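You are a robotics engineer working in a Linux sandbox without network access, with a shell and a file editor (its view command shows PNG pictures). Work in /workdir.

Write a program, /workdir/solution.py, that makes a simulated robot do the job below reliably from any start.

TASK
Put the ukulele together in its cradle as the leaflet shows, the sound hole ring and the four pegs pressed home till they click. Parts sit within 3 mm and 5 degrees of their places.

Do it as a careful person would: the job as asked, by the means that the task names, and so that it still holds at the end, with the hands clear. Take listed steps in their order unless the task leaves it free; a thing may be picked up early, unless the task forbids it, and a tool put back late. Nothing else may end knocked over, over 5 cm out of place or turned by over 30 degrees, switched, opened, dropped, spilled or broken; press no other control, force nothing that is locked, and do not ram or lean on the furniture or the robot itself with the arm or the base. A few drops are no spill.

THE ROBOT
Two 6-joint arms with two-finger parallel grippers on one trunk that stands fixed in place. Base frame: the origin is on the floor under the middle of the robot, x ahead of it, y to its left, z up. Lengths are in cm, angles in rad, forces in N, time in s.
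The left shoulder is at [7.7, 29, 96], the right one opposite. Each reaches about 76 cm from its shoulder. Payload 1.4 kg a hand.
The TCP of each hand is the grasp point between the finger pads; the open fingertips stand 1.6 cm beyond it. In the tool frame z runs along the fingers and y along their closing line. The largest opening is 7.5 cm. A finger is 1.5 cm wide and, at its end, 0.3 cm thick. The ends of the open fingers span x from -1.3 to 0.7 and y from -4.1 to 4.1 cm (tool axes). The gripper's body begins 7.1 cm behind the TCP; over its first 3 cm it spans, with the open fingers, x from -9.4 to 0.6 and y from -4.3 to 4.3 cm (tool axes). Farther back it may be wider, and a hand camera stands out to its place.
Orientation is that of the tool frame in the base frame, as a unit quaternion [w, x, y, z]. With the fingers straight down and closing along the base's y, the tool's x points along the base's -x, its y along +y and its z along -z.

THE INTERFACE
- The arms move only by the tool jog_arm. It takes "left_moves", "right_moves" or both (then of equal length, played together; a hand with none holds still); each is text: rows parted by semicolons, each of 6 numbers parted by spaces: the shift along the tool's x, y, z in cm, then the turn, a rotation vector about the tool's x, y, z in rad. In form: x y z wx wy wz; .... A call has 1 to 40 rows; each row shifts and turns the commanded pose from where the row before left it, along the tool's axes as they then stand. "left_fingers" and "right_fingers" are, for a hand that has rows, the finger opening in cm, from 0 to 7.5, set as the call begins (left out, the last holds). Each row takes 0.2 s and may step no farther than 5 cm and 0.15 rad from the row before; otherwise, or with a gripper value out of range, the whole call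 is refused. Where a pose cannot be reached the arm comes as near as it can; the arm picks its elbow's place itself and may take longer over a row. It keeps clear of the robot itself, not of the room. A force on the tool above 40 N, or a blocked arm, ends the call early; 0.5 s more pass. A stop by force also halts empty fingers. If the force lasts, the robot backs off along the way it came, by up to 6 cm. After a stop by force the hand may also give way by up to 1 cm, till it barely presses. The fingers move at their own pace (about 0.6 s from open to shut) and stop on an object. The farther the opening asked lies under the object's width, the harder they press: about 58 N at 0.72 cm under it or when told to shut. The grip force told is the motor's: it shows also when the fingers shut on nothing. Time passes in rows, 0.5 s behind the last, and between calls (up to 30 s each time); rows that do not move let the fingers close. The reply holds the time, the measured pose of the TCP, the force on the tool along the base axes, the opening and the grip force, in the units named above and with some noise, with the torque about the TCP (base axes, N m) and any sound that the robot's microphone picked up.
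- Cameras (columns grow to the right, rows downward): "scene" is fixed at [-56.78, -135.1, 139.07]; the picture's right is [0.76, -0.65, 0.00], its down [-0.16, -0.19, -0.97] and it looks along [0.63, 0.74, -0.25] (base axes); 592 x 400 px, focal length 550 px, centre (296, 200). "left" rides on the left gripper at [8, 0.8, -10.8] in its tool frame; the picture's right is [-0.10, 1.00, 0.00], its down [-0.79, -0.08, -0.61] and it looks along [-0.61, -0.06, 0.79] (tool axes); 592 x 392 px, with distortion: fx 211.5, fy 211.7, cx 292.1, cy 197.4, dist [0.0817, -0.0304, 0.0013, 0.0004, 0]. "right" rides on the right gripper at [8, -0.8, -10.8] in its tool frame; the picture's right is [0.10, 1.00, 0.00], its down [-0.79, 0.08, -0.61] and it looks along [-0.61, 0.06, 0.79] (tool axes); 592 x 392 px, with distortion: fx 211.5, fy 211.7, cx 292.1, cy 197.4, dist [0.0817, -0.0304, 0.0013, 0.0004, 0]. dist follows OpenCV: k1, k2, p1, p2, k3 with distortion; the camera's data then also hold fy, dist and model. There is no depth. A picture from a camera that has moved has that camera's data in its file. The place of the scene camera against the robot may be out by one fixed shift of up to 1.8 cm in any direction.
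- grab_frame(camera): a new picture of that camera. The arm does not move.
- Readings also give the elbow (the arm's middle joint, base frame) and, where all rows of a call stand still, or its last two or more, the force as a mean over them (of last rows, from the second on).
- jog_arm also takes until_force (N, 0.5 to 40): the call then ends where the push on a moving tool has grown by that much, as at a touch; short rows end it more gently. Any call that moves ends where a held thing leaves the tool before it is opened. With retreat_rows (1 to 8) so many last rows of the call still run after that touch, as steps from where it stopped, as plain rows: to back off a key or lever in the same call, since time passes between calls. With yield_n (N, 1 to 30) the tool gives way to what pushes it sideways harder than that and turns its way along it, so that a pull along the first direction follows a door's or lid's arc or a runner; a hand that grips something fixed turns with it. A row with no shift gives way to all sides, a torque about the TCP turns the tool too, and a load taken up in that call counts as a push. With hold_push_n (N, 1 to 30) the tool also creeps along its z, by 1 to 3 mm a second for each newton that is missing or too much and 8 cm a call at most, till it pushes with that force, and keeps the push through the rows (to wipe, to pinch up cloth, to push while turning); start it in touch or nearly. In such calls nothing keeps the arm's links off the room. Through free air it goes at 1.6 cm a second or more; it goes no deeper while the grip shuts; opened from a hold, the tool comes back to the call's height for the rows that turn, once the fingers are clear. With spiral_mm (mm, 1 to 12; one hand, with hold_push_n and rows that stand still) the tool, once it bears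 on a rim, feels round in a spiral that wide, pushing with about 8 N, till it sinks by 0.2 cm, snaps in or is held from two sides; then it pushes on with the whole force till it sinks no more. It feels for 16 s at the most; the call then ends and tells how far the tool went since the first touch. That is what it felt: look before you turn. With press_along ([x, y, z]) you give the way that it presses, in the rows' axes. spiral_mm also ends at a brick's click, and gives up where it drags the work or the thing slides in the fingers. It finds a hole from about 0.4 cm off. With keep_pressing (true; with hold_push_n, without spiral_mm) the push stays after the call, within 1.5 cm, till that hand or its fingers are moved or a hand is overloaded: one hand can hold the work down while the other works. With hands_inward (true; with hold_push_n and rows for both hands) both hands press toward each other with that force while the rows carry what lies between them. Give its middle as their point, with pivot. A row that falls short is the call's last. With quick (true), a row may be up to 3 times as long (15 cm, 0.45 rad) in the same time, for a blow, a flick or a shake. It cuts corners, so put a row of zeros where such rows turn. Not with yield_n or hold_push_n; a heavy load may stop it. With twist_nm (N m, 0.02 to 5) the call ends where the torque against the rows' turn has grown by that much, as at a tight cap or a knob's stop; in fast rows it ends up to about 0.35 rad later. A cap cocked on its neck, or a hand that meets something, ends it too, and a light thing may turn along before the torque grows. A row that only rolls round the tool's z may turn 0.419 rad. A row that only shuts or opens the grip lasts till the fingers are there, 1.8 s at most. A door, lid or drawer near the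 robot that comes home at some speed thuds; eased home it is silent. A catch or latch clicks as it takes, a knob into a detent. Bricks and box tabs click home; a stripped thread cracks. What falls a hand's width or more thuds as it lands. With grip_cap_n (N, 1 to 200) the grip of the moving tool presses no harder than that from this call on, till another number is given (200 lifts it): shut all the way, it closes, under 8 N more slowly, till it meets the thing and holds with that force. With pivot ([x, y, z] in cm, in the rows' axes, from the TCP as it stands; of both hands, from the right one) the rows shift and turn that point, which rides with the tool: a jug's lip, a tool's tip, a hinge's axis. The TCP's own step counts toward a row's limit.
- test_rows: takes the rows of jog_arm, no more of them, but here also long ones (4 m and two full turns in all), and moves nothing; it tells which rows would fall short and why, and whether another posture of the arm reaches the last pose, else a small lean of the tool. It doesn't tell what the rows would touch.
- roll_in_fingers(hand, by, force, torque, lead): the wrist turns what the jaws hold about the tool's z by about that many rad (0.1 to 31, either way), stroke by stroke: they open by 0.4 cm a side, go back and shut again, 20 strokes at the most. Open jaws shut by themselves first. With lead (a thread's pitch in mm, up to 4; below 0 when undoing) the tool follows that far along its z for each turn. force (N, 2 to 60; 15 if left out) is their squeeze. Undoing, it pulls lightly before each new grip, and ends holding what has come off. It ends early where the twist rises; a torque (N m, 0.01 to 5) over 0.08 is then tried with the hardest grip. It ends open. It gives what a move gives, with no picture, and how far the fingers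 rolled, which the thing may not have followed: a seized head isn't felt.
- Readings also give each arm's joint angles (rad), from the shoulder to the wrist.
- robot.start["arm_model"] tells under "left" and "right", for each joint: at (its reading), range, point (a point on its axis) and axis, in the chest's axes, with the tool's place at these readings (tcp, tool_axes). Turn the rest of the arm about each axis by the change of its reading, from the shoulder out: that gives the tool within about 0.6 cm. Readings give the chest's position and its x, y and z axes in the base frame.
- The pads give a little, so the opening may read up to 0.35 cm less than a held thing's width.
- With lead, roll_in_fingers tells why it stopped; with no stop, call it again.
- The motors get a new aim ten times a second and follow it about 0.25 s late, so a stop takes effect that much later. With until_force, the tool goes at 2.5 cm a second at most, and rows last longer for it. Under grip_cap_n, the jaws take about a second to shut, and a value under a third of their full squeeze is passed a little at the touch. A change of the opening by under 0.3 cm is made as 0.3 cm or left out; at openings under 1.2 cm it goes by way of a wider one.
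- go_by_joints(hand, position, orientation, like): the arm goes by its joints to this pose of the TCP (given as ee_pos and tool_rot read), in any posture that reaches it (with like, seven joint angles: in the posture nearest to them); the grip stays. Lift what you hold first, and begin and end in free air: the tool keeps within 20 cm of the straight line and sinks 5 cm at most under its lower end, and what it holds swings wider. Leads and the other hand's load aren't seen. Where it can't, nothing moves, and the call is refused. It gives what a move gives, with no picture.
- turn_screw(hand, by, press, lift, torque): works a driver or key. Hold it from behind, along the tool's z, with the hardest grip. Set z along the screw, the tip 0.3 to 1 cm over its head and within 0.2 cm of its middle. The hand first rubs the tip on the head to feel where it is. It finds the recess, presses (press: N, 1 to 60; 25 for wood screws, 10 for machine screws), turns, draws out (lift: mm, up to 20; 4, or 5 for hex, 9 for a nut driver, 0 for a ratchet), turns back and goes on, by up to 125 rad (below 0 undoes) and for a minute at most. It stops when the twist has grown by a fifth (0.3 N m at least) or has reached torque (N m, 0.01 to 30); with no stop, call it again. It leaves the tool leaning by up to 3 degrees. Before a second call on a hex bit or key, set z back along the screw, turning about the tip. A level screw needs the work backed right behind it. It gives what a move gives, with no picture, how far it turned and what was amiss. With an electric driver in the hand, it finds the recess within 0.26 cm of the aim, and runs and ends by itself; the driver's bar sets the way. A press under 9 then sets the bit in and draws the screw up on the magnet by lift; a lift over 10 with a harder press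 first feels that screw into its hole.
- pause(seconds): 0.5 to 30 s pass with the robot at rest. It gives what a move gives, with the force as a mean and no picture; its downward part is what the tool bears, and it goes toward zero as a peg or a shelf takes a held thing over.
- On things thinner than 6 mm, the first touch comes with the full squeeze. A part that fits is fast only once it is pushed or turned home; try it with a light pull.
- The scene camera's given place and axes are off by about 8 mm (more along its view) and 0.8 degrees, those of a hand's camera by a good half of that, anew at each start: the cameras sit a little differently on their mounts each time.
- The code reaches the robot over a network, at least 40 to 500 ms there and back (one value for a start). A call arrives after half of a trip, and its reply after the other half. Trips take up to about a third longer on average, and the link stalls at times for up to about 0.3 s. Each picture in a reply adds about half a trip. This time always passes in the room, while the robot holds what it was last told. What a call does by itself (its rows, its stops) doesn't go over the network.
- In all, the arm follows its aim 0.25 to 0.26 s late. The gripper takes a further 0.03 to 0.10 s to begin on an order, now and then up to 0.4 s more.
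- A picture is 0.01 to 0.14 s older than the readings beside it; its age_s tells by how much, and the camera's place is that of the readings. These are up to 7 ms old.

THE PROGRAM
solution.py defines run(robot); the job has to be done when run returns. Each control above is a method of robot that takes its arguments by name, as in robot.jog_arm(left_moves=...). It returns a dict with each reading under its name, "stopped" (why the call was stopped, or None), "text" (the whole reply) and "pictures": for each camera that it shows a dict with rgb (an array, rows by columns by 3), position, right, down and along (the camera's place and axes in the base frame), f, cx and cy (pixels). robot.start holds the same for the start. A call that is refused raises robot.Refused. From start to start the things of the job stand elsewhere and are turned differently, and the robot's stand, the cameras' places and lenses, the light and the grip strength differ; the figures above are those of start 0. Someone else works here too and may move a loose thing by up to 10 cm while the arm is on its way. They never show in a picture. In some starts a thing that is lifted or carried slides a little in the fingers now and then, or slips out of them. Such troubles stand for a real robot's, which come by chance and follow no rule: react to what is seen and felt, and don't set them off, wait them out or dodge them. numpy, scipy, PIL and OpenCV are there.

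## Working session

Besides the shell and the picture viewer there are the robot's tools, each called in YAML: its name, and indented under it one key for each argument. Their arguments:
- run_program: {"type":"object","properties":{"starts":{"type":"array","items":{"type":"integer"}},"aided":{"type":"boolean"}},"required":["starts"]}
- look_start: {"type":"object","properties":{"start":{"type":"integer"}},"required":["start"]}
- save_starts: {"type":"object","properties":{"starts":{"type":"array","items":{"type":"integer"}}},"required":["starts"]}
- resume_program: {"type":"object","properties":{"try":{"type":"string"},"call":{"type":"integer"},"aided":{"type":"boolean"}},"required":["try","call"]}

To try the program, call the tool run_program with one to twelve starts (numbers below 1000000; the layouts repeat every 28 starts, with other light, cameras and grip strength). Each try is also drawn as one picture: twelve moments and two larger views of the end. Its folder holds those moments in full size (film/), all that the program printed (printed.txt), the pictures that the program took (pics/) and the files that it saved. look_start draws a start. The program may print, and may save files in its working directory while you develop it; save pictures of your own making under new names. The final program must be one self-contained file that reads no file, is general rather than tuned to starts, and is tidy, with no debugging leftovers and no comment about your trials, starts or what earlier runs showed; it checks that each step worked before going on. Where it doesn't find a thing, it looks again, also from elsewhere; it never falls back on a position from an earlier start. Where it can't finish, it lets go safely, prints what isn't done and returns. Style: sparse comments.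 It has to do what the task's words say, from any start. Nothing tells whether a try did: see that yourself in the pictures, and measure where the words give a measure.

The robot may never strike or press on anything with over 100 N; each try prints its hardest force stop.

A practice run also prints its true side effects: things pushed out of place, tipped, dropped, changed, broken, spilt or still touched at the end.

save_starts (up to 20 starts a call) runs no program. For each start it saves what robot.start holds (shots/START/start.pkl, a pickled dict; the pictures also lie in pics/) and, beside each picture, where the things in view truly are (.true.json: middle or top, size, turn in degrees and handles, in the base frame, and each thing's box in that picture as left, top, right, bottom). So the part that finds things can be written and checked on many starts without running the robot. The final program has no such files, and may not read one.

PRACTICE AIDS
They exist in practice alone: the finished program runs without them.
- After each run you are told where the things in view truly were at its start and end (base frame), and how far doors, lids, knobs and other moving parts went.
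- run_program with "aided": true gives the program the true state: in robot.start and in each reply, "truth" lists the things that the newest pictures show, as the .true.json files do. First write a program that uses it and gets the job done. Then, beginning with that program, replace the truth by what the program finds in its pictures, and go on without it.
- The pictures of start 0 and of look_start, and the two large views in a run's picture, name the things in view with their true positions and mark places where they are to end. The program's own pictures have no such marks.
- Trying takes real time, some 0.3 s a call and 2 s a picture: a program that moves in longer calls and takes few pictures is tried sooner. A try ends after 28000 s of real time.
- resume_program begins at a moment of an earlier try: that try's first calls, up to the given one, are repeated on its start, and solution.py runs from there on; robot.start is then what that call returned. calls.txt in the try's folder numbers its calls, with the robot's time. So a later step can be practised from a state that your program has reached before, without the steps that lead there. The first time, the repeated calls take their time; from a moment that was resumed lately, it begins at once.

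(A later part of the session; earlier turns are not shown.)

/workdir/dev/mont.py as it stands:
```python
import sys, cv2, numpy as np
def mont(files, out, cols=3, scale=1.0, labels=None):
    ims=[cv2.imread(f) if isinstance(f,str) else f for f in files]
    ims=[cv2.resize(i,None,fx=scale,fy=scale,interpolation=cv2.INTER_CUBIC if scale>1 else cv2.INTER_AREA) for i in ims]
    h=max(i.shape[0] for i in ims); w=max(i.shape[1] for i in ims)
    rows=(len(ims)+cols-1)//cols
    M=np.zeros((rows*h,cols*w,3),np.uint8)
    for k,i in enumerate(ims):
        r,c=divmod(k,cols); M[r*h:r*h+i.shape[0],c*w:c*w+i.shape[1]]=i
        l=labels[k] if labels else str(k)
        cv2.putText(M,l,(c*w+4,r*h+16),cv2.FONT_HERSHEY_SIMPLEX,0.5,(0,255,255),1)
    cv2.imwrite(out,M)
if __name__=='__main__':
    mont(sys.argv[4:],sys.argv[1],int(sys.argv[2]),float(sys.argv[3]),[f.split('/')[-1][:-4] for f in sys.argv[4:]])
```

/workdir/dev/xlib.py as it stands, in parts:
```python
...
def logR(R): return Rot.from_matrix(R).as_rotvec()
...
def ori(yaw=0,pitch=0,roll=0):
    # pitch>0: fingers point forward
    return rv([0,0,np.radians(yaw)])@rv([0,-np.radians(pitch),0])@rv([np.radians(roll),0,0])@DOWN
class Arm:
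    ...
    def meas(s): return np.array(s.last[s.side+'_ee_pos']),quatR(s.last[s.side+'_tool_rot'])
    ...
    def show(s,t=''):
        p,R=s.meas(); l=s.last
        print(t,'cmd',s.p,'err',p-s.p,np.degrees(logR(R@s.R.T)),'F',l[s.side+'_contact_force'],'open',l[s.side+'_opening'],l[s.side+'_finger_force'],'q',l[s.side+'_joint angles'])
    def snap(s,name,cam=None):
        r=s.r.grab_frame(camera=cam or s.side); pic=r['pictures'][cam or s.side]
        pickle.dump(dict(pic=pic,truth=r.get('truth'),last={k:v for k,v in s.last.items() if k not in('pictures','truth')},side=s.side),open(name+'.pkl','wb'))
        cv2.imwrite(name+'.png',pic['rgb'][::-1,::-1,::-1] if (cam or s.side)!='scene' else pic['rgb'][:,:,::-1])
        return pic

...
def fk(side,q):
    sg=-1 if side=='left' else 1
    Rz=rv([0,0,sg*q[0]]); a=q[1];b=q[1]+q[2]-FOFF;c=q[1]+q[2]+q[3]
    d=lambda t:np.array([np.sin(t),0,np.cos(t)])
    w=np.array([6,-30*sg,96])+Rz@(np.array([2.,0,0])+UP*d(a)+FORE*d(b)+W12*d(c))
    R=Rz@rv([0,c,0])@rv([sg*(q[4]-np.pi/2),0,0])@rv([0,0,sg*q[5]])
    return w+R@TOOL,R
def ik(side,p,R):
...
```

```bash
cd /workdir; cat >> dev/xlib.py <<'E'

def jmove(A,p,R,tail=2,speed=1.,**kw):
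    q0=ik(A.side,A.p,A.R)[0]; q1,m,l=ik(A.side,np.array(p,float),R)
    if m<0.3 or l<0.02: print('UNREACHABLE',p,m,l,q1); return None
    n=1
    while True:
        P=[fk(A.side,q0+(q1-q0)*i/n) for i in range(n+1)]
        if all(np.linalg.norm(a[0]-b[0])<3*speed and np.linalg.norm(logR(a[1].T@b[1]))<0.12*speed for a,b in zip(P,P[1:])): break
        n+=1
    rows=[' '.join('%.5f'%v for v in [*(a[1].T@(b[0]-a[0])),*logR(a[1].T@b[1])]) for a,b in zip(P,P[1:])]+['0 0 0 0 0 0']*tail
    for i in range(0,len(rows),40):
        A.last=A.r.jog_arm(**{A.side+'_moves':';'.join(rows[i:i+40])},**kw)
        if A.last['stopped'] or 'reach' in A.last['text']: print('STOP',A.last['text']); A.p,A.R=A.meas(); return A.last
    A.p,A.R=np.array(p,float),R
    return A.last
def view(A,name,tgt,yaw,pitch,dist,ang=15,roll=0):
    R=ori(yaw,pitch,roll); a=np.radians(ang)
    cam=np.array(tgt)-dist*(R@[-np.sin(a),0,np.cos(a)]); p=cam-R@[8,0,-10.8]
    if jmove(A,p,R) is not None: A.show(name); A.snap(name)
E
cat > solution.py <<'E'
import sys; sys.path.insert(0,'/workdir/dev')
from xlib import *
def run(robot):
    L=Arm(robot,'left')
    view(L,'b0',[48,23,81],0,15,26)
    view(L,'b1',[48,13,81],-10,10,17)
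    view(L,'b2',[48,20,81],0,10,16)
    view(L,'b3',[48,29,81],0,10,16)
    view(L,'b4',[48,13,81],60,15,17)
    view(L,'b5',[48,13,81],-80,0,17)
    view(L,'b6',[46,42,76],10,10,24)
    view(L,'n0',[44.5,43.5,76],10,15,15)
    view(L,'n1',[44.5,43.5,76],-70,20,15)
    view(L,'n2',[47,42,76],70,20,18)
    view(L,'r0',[37.7,41.2,76],10,25,13)
    view(L,'f0',[30,35,76],0,0,22)
    view(L,'f1',[30,42,76],0,20,14)
    view(L,'f2',[30,28,76],0,20,14)
    view(L,'g0',[26.7,18.5,76],0,0,15,25)
    view(L,'g1',[26.7,18.5,76],-70,20,14)
    view(L,'g2',[30,18.5,76],-20,20,24)
    jmove(L,[55,15,98],ori(0,40))
    for i,(y,z,x) in enumerate([(14,97,65),(3,97,64.5),(3,90,61.5),(14,90,62)]):
        if jmove(L,[x,y,z],ori(0,50)): L.snap('l%d'%i)
    jmove(L,[50,15,98],ori(0,40))
E
```

```text
(no output)
```

run_program:
  starts: [181]

```text
start 181: the program ran to its end; ended at 76 s after 42 calls; force stops 0; side effects: none; picture: runs/008_start181/film.png
truly, at the start (base frame, cm): ukulele neck middle [40.6, -7.2, 76.2], turned -27.0 degrees; ukulele fretboard middle [30.0, 35.0, 76.0], turned -90.0 degrees; ebony string nut middle [44.5, 43.5, 76.2], turned -90.0 degrees; ukulele bridge middle [26.7, 18.5, 75.4], turned 11.0 degrees; bridge saddle middle [49.8, 41.2, 75.4], turned 61.0 degrees; sound hole ring middle [37.7, 41.2, 75.4], turned 74.0 degrees; friction peg middle [41.3, -25.0, 76.5], turned 0.0 degrees; friction peg middle [45.5, -25.0, 76.5], turned 0.0 degrees; friction peg middle [49.7, -25.0, 76.5], turned 0.0 degrees; friction peg middle [53.9, -25.0, 76.5], turned 0.0 degrees; ukulele body middle [48.0, 23.0, 78.0], turned -90.0 degrees; ukulele work board middle [41.5, 9.0, 76.9], turned -90.0 degrees; green patch plug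 middle [50.5, -43.6, 74.7], turned -90.0 degrees; yellow patch plug middle [50.5, -39.4, 74.7], turned -90.0 degrees; green patch plug middle [50.5, -47.8, 74.7], turned -90.0 degrees; yellow patch plug middle [50.5, -35.2, 74.7], turned -90.0 degrees
truly, at the end (base frame, cm): ukulele neck middle [40.6, -7.2, 76.2], turned -27.0 degrees; ukulele fretboard middle [30.0, 35.0, 76.0], turned -90.0 degrees; ebony string nut middle [44.5, 43.5, 76.2], turned -90.0 degrees; ukulele bridge middle [26.7, 18.5, 75.4], turned 11.0 degrees; sound hole ring middle [37.7, 41.2, 75.4], turned 74.0 degrees; friction peg middle [41.3, -25.0, 76.5], turned 0.0 degrees; friction peg middle [45.5, -25.0, 76.5], turned 0.0 degrees; friction peg middle [49.7, -25.0, 76.5], turned 0.0 degrees; friction peg middle [53.9, -25.0, 76.5], turned 0.0 degrees; ukulele body middle [48.0, 23.0, 78.0], turned -90.0 degrees; ukulele work board middle [41.5, 9.0, 76.9], turned -90.0 degrees; ukulele kit leaflet middle [73.1, 9.4, 87.3], turned -83.0 degrees; green patch plug middle [50.5, -43.6, 74.7], turned -90.0 degrees; yellow patch plug middle [50.5, -39.4, 74.7], turned -90.0 degrees; green patch plug middle [50.5, -47.8, 74.7], turned -90.0 degrees; yellow patch plug middle [50.5, -35.2, 74.7], turned -90.0 degrees
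4  0.11  0.35] [-0.19 -0.35 -0.04] F [-3.3, 2.1, 0.1] open 7.49 0.0 q [0.367, 0.88, 0.0, 0.967, 1.117, 1.604, 0.19]
b2 cmd [50.99 20.   86.25] err [-0.04 -0.08 -0.47] [ 0.04  0.36 -0.46] F [2.8, -1.4, 1.1] open 7.49 0.1 q [0.213, 0.827, 0.0, 1.129, 1.021, 1.606, 0.204]
b3 cmd [50.99 29.   86.25] err [-0.15  0.04 -0.61] [0.2  0.94 0.36] F [2.4, 0.0, -0.2] open 7.49 0.1 q [0.023, 0.784, 0.0, 1.211, 0.988, 1.578, 0.028]
b4 cmd [49.01 14.75 87.36] err [-0.26  0.11 -0.52] [-0.16  0.72 -0.18] F [0.3, 0.2, 0.0] open 7.49 0.1 q [0.339, 0.764, 0.0, 1.19, 1.147, 1.82, 1.377]
b5 cmd [48.63  9.45 86.62] err [0.03 0.21 0.41] [-0.02 -0.73  0.71] F [-2.6, 1.8, -0.2] open 7.49 0.1 q [0.518, 1.019, 0.0, 0.74, 1.368, 1.576, -0.866]
b6 cmd [45.62 41.93 88.5 ] err [-0.16  0.16 -0.33] [ 0.01  0.67 -0.2 ] F [2.6, 0.3, 0.2] open 7.49 0.1 q [-0.291, 0.604, 0.0, 1.412, 0.963, 1.553, -0.119]
n0 cmd [47.48 44.02 80.63] err [0.08 0.06 0.53] [ 0.28 -0.21  0.34] F [-0.5, -0.8, 1.4] open 7.49 0.0 q [-0.326, 0.7, 0.0, 1.548, 0.63, 1.538, -0.141]
n1 cmd [45.39 41.05 80.87] err [-0.12  0.19 -0.46] [0.27 0.64 0.66] F [1.9, 0.2, -0.9] open 7.49 0.1 q [-0.314, 0.674, 0.0, 1.62, 0.84, 1.229, -1.52]
n2 cmd [47.3  42.83 83.33] err [-0.71 -0.09 -0.78] [-0.79  1.51 -0.36] F [0.1, -0.1, -1.8] open 7.49 0.1 q [-0.278, 0.637, 0.0, 1.592, 0.73, 1.845, 0.911]
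r0 cmd [41.11 41.8  79.55] err [-0.22 -0.07 -0.34] [-0.11  0.66  0.33] F [1.8, 0.3, -0.5] open 7.49 0.1 q [-0.335, 0.412, 0.0, 2.15, 0.159, 1.508, -0.141]
f0 cmd [32.31 35.   86.45] err [-0.41  0.05 -0.39] [-0.34  0.46  0.34] F [-0.2, 0.4, -1.0] open 7.49 0.1 q [-0.168, 0.25, 0.0, 2.035, 0.866, 1.567, -0.162]
f1 cmd [33.18 42.   80.06] err [-0.08  0.08 -0.2 ] [0.13 0.42 0.6 ] F [0.4, 0.2, -0.5] open 7.49 0.1 q [-0.438, 0.23, 0.0, 2.356, 0.241, 1.433, -0.407]
f2 cmd [33.18 28.   80.06] err [-0.16  0.03 -0.2 ] [-0.3   0.77 -0.29] F [2.2, 0.1, -0.2] open 7.49 0.1 q [0.073, 0.145, 0.0, 2.468, 0.194, 1.588, 0.065]
g0 cmd [28.36 18.5  78.79] err [-0.14  0.31  0.18] [ 0.   -0.34 -0.23] F [-0.4, 0.1, -0.3] open 7.49 0.2 q [0.401, 0.342, 0.0, 2.253, 0.538, 1.573, 0.394]
g1 cmd [27.79 15.51 80.06] err [ 0.01  0.13 -0.12] [0.51 0.28 0.31] F [1.6, -0.1, -0.1] open 7.49 0.1 q [0.548, 0.126, 0.0, 2.478, 0.269, 1.363, -0.637]
g2 cmd [27.6  19.37 88.25] err [-0.33  0.03 -0.4 ] [ 0.03  0.69 -0.72] F [-0.8, -1.0, -1.4] open 7.49 0.1 q [0.466, -0.199, 0.0, 2.414, 0.592, 1.6, 0.098]
UNREACHABLE [64.5, 3, 97] -0.6807507787704878 0.2051 [0.51 1.17 0.24 0.92 1.95 0.34]
```

```bash
cd /workdir; R=runs/008_start181; python3 dev/mont.py dev/m.png 2 1.6 $R/b[0-5].png;  python3 dev/mont.py dev/m2.png 2 1.6 $R/b6.png $R/n?.png $R/r0.png $R/f0.png
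```

```text
(no output)
```

View /workdir/dev/m.png

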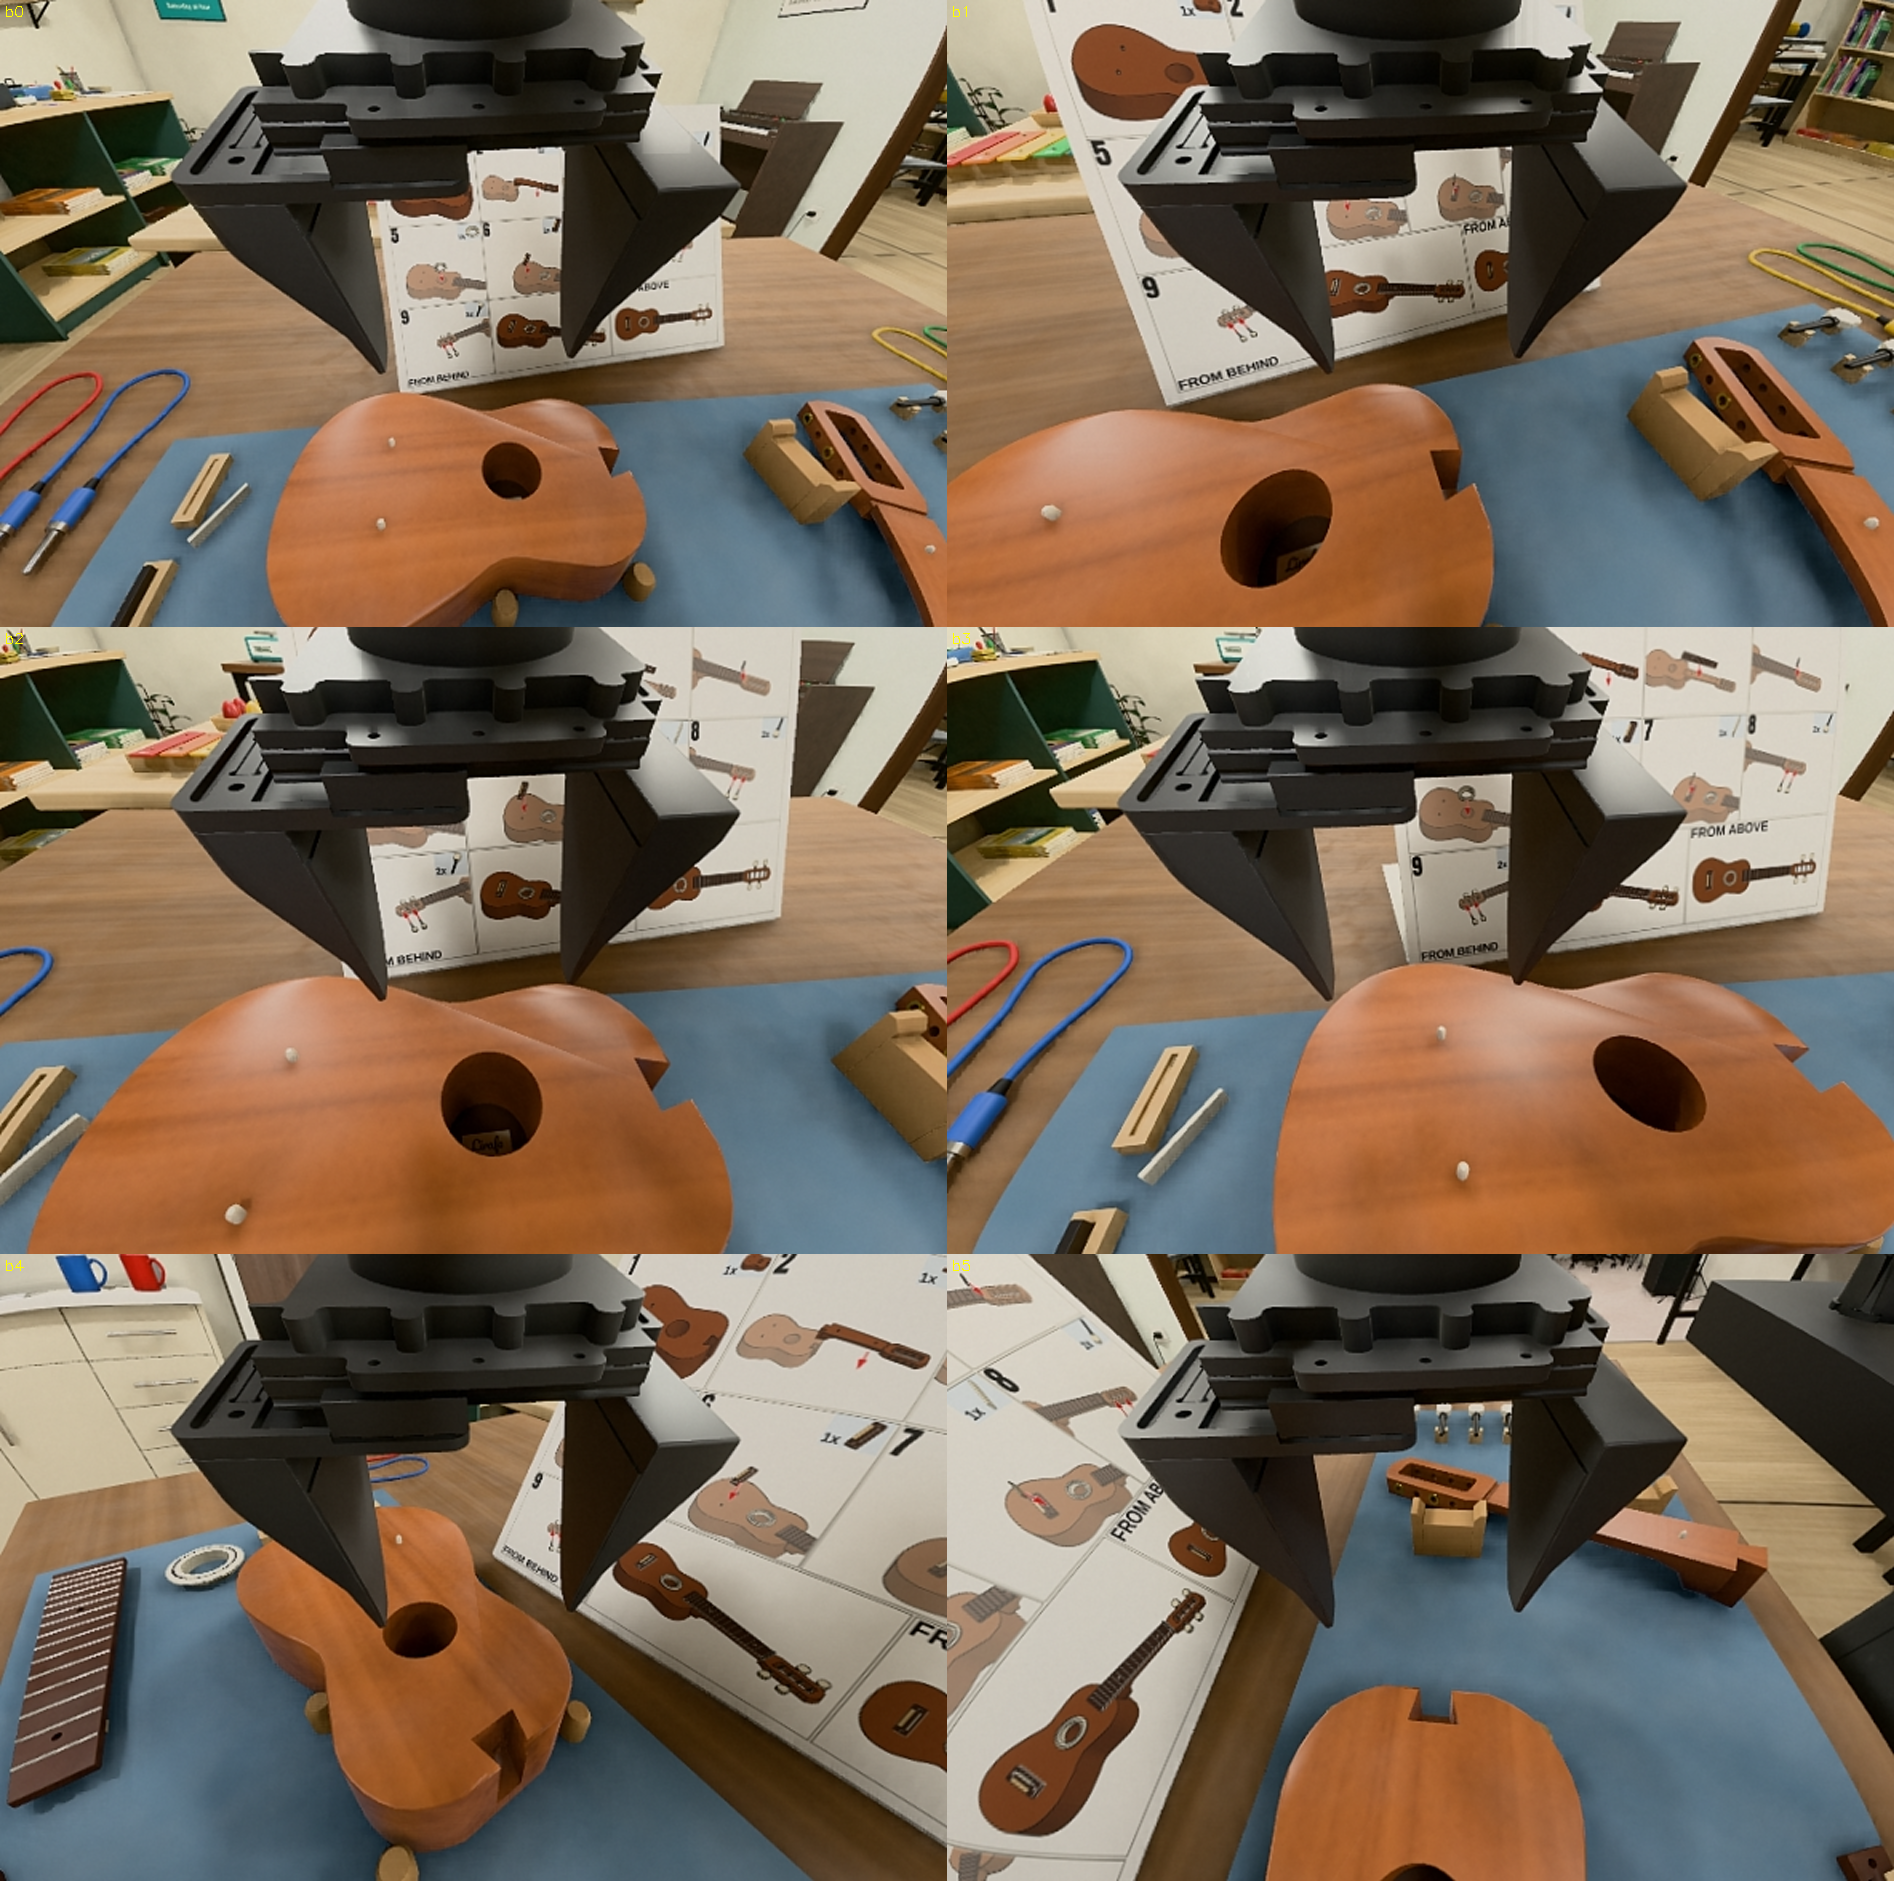

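View /workdir/dev/m2.png

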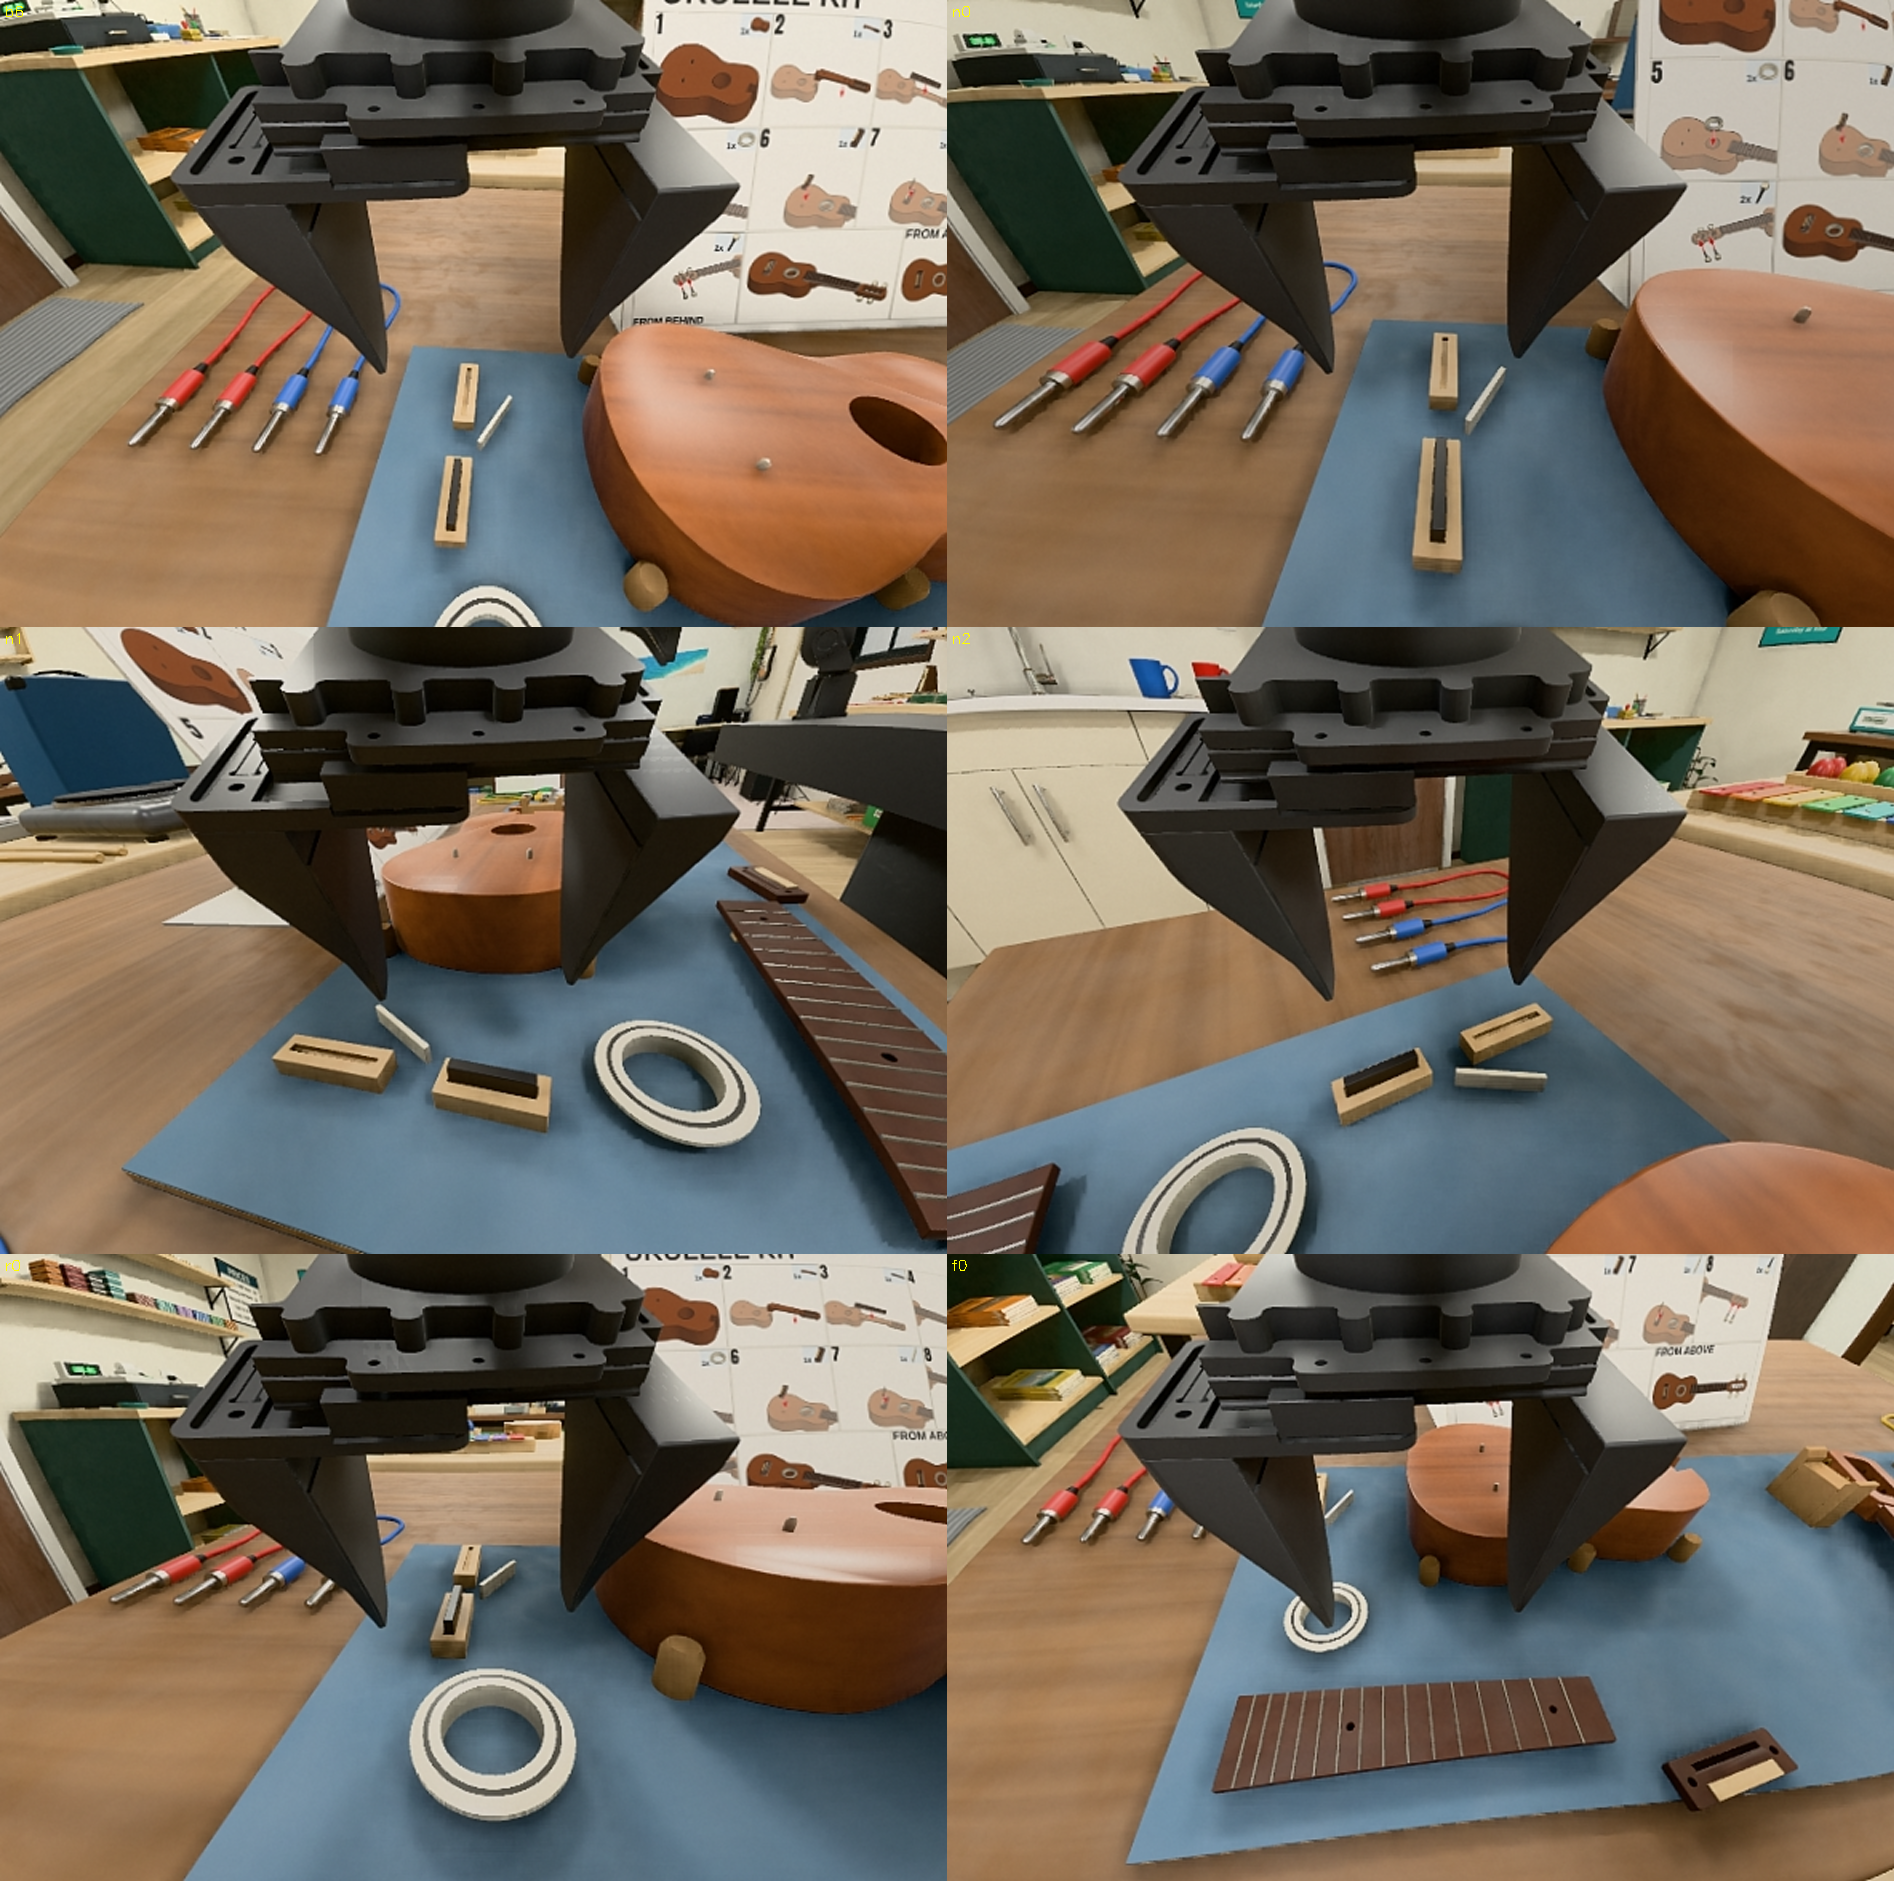

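```bash
cd /workdir; R=runs/008_start181; python3 - <<'E'
import sys; sys.path.insert(0,'dev')
from mont import mont
import cv2
R='runs/008_start181/'
c=lambda n,x0,y0,x1,y1,s: cv2.resize(cv2.imread(R+n+'.png')[y0:y1,x0:x1],None,fx=s,fy=s,interpolation=cv2.INTER_CUBIC)
mont([c('l2',100,200,592,392,1.6),c('l3',100,200,592,392,1.6),c('g0',200,210,400,330,3),c('g1',200,230,400,392,2.5)],'dev/m.png',2)
E
cat > solution.py <<'E'
import sys; sys.path.insert(0,'/workdir/dev')
from xlib import *
def run(robot):
    L=Arm(robot,'right')
    jmove(L,[38,-25,95],ori(0,10))
    view(L,'k0',[41.5,-19,79],0,10,26)
    view(L,'k1',[41.5,-6,79],20,15,15)
    view(L,'k2',[41.5,-5,78],-70,20,16)
    view(L,'k3',[41.5,-6,79],0,35,14)
    view(L,'k4',[41.5,-17,79],0,15,16)
    view(L,'k5',[41.5,-29,79],0,10,15)
    view(L,'k6',[41.5,-29,78],0,38,13)
    view(L,'k7',[41.5,-29,78],80,20,16)
    view(L,'p0',[52,-35,77],0,20,15)
    view(L,'p1',[52,-35,77],0,38,13)
    view(L,'p2',[54,-35,77],80,20,15)
    view(L,'p3',[54,-35,77],-70,20,16)
    view(L,'p4',[55,-35,77],0,15,24)
    jmove(L,[50,-20,90],ori(0,25))
    view(L,'c0',[58,-12,79],20,30,17)
    view(L,'c1',[55,-5,79],40,30,28)
    view(L,'c2',[58,0,80],40,45,18)
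E
```

```text
(no output)
```

View /workdir/dev/m.png

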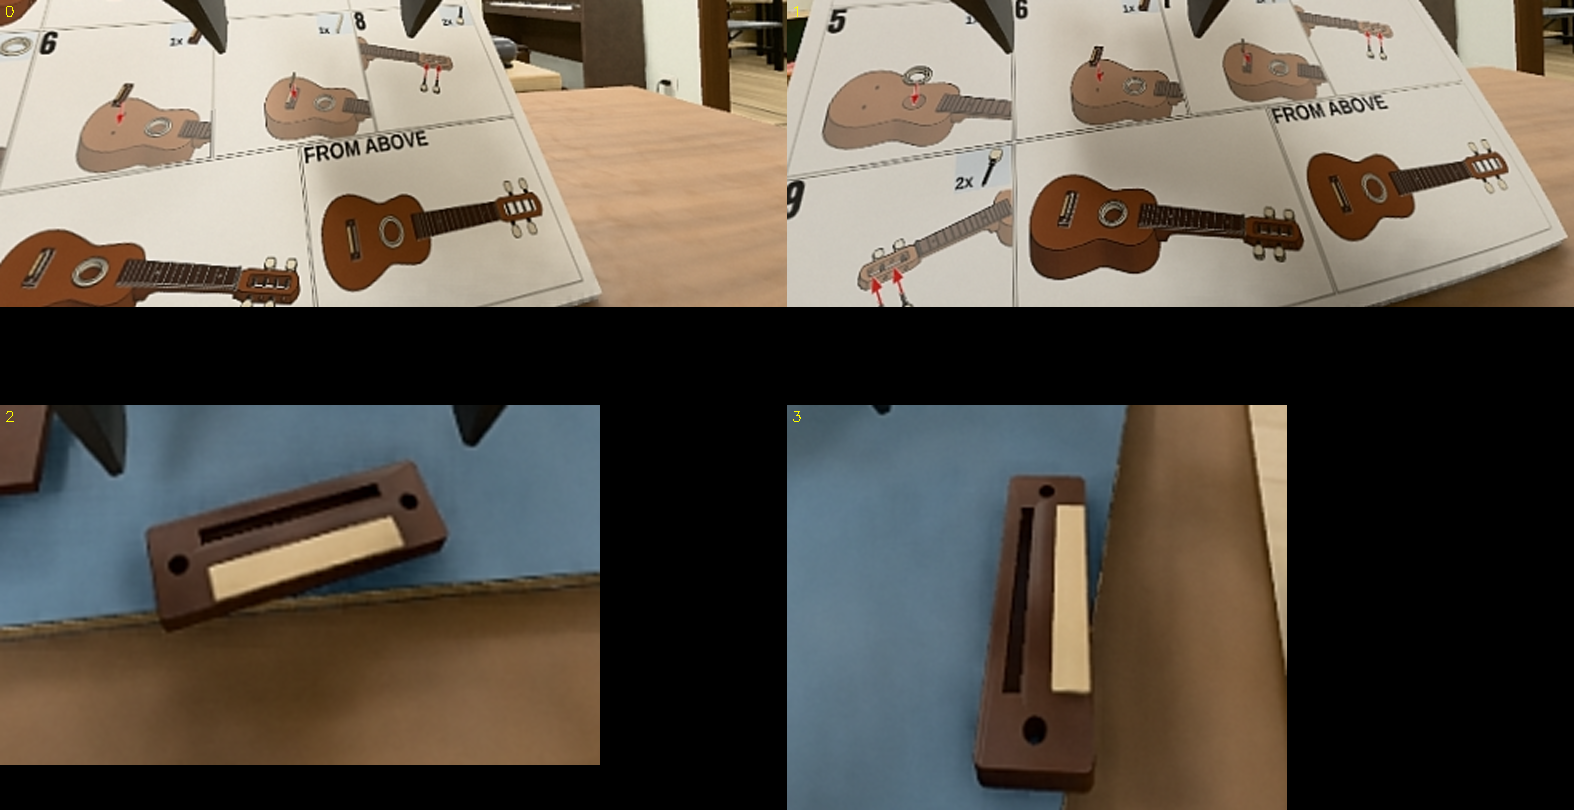

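run_program:
  starts: [27]

```text
start 27: the program ran to its end; ended at 50 s after 34 calls; force stops 0; side effects: none; picture: runs/009_start27/film.png
truly, at the start (base frame, cm): ukulele neck middle [41.5, -19.2, 77.2], turned -90.0 degrees; ukulele fretboard middle [40.0, 25.0, 76.0], turned -90.0 degrees; ebony string nut middle [54.5, 33.5, 76.2], turned -90.0 degrees; ukulele bridge middle [52.0, -8.2, 75.4], turned 159.0 degrees; sound hole ring middle [47.7, 40.2, 75.1], turned 129.0 degrees; friction peg middle [51.3, -35.0, 76.5], turned 0.0 degrees; friction peg middle [55.5, -35.0, 76.5], turned 0.0 degrees; friction peg middle [59.7, -35.0, 76.5], turned 0.0 degrees; friction peg middle [63.9, -35.0, 76.5], turned 0.0 degrees; ukulele work board middle [51.5, -1.0, 76.9], turned -90.0 degrees; ukulele body middle [58.0, 13.0, 78.0], turned -90.0 degrees; yellow patch plug middle [60.5, -49.4, 74.7], turned -90.0 degrees; yellow patch plug middle [60.5, -45.2, 74.7], turned -90.0 degrees; green patch plug middle [60.5, -53.6, 74.7], turned -90.0 degrees; green patch plug middle [60.5, -57.8, 74.7], turned -90.0 degrees
truly, at the end (base frame, cm): ukulele neck middle [41.5, -19.2, 77.2], turned -90.0 degrees; ukulele fretboard middle [40.0, 25.0, 76.0], turned -90.0 degrees; ebony string nut middle [54.5, 33.5, 76.2], turned -90.0 degrees; ukulele bridge middle [52.0, -8.2, 75.4], turned 159.0 degrees; sound hole ring middle [47.7, 40.2, 75.1], turned 129.0 degrees; friction peg middle [51.3, -35.0, 76.5], turned 0.0 degrees; friction peg middle [55.5, -35.0, 76.5], turned 0.0 degrees; friction peg middle [59.7, -35.0, 76.5], turned 0.0 degrees; friction peg middle [63.9, -35.0, 76.5], turned 0.0 degrees; ukulele work board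 middle [51.5, -1.0, 76.9], turned -90.0 degrees; ukulele body middle [58.0, 13.0, 78.0], turned -90.0 degrees; ukulele kit leaflet middle [83.4, 3.2, 87.3], turned -87.0 degrees
40.27 -19.    93.32] err [-0.4  -0.08  0.1 ] [0.1  0.48 0.12] F [-1.8, -0.7, -0.7] open 7.51 0.0 q [0.298, 0.342, 0.0, 1.588, 1.051, 1.618, 0.293]
k1 cmd [44.34 -4.97 83.63] err [-0.24 -0.21  0.22] [ 0.03  0.31 -0.35] F [-1.5, -0.8, 0.7] open 7.51 0.1 q [0.576, 0.728, 0.0, 1.384, 0.778, 1.627, 0.227]
k2 cmd [42.2  -6.91 83.69] err [ 0.03 -0.11  0.25] [ 0.41  0.03 -0.07] F [-1.8, -1.2, -1.4] open 7.51 0.1 q [0.599, 0.733, 0.0, 1.365, 1.129, 1.902, 1.836]
k3 cmd [43.52 -6.   83.74] err [-0.01 -0.07 -0.37] [-0.04  0.81 -0.25] F [1.4, 0.7, -1.5] open 7.51 0.1 q [0.646, 0.501, 0.0, 1.854, 0.291, 1.918, 0.562]
k4 cmd [ 44.02 -17.    84.49] err [ 0.04 -0.06  0.17] [-0.07 -0.17 -0.36] F [-1.5, 1.1, 0.0] open 7.51 0.1 q [0.33, 0.517, 0.0, 1.698, 0.675, 1.66, 0.325]
k5 cmd [ 44.91 -29.    83.35] err [ 0.13 -0.01  0.35] [-0.33 -0.67 -0.14] F [-0.6, 0.6, -0.5] open 7.51 0.1 q [0.028, 0.553, 0.0, 1.679, 0.721, 1.581, 0.028]
k6 cmd [ 44.07 -29.    82.24] err [ 0.02  0.02 -0.17] [0.22 0.8  0.07] F [1.7, -0.3, -0.5] open 7.51 0.0 q [0.03, 0.269, 0.0, 2.314, -0.091, 1.585, 0.026]
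k7 cmd [ 41.85 -27.    83.69] err [-0.03 -0.18  0.05] [-0.48 -0.18 -0.42] F [-1.5, -1.1, -0.5] open 7.51 0.1 q [0.04, 0.415, 0.0, 1.885, 0.757, 1.239, -1.337]
p0 cmd [ 54.61 -35.    81.87] err [-0.23  0.21  0.29] [0.5  0.19 0.44] F [-1.8, -0.2, 0.0] open 7.51 0.0 q [-0.105, 0.792, 0.0, 1.353, 0.653, 1.525, -0.103]
p1 cmd [ 54.57 -35.    81.24] err [ 0.02  0.06 -0.42] [-0.29  0.8   0.14] F [1.7, -0.5, -0.7] open 7.51 0.0 q [-0.115, 0.625, 0.0, 1.813, 0.058, 1.504, -0.098]
p2 cmd [ 54.45 -32.43  81.87] err [ 0.05 -0.27  0.39] [-0.57 -0.38 -0.62] F [-2.3, 0.8, 0.1] open 7.51 0.0 q [-0.084, 0.934, 0.0, 1.073, 1.091, 1.232, -1.464]
p3 cmd [ 54.7  -36.91  82.69] err [-0.17  0.27 -0.69] [0.55 0.99 0.52] F [2.3, -0.3, 0.2] open 7.51 0.1 q [-0.11, 0.915, 0.0, 1.121, 0.962, 1.874, 1.079]
p4 cmd [ 53.52 -35.    89.42] err [-0.09 -0.12 -0.94] [-0.31  0.99 -0.27] F [0.5, -0.3, -1.2] open 7.51 0.1 q [-0.105, 0.801, 0.0, 1.07, 1.026, 1.552, -0.098]
c0 cmd [ 58.29 -11.89  85.67] err [-0.36 -0.4   0.44] [-0.13  0.47 -0.7 ] F [-3.2, -1.4, -0.5] open 7.51 0.1 q [0.328, 0.859, 0.0, 1.115, 0.653, 1.566, -0.009]
c1 cmd [49.28 -9.8  93.45] err [ 0.41 -0.09 -0.33] [-0.01 -0.41 -0.61] F [2.5, -0.1, -1.0] open 7.51 0.1 q [0.407, 0.513, 0.0, 1.41, 0.705, 1.435, -0.246]
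c2 cmd [56.24 -1.48 87.02] err [-0.21 -0.38  0.25] [-0.48  0.43 -0.11] F [-2.1, -1.4, -0.1] open 7.51 0.0 q [0.482, 0.749, 0.0, 1.375, 0.255, 1.422, -0.155]
```

```bash
cd /workdir; cat >> dev/mont.py <<'E'
def crop(f,x0,y0,x1,y1,s): return cv2.resize(cv2.imread(f)[y0:y1,x0:x1],None,fx=s,fy=s,interpolation=cv2.INTER_CUBIC)
E
python3 - <<'E'
import sys; sys.path.insert(0,'dev')
from mont import *
R='runs/009_start27/'
n=['k0','k1','k2','k3','k4','k5','k6','k7']
mont([crop(R+k+'.png',60,180,532,392,2) for k in n],'dev/m.png',2,labels=n)
n=['p0','p1','p2','p3','c0','c2']
mont([crop(R+k+'.png',60,180,532,392,2) for k in n],'dev/m2.png',2,labels=n)
E
```

```text
(no output)
```

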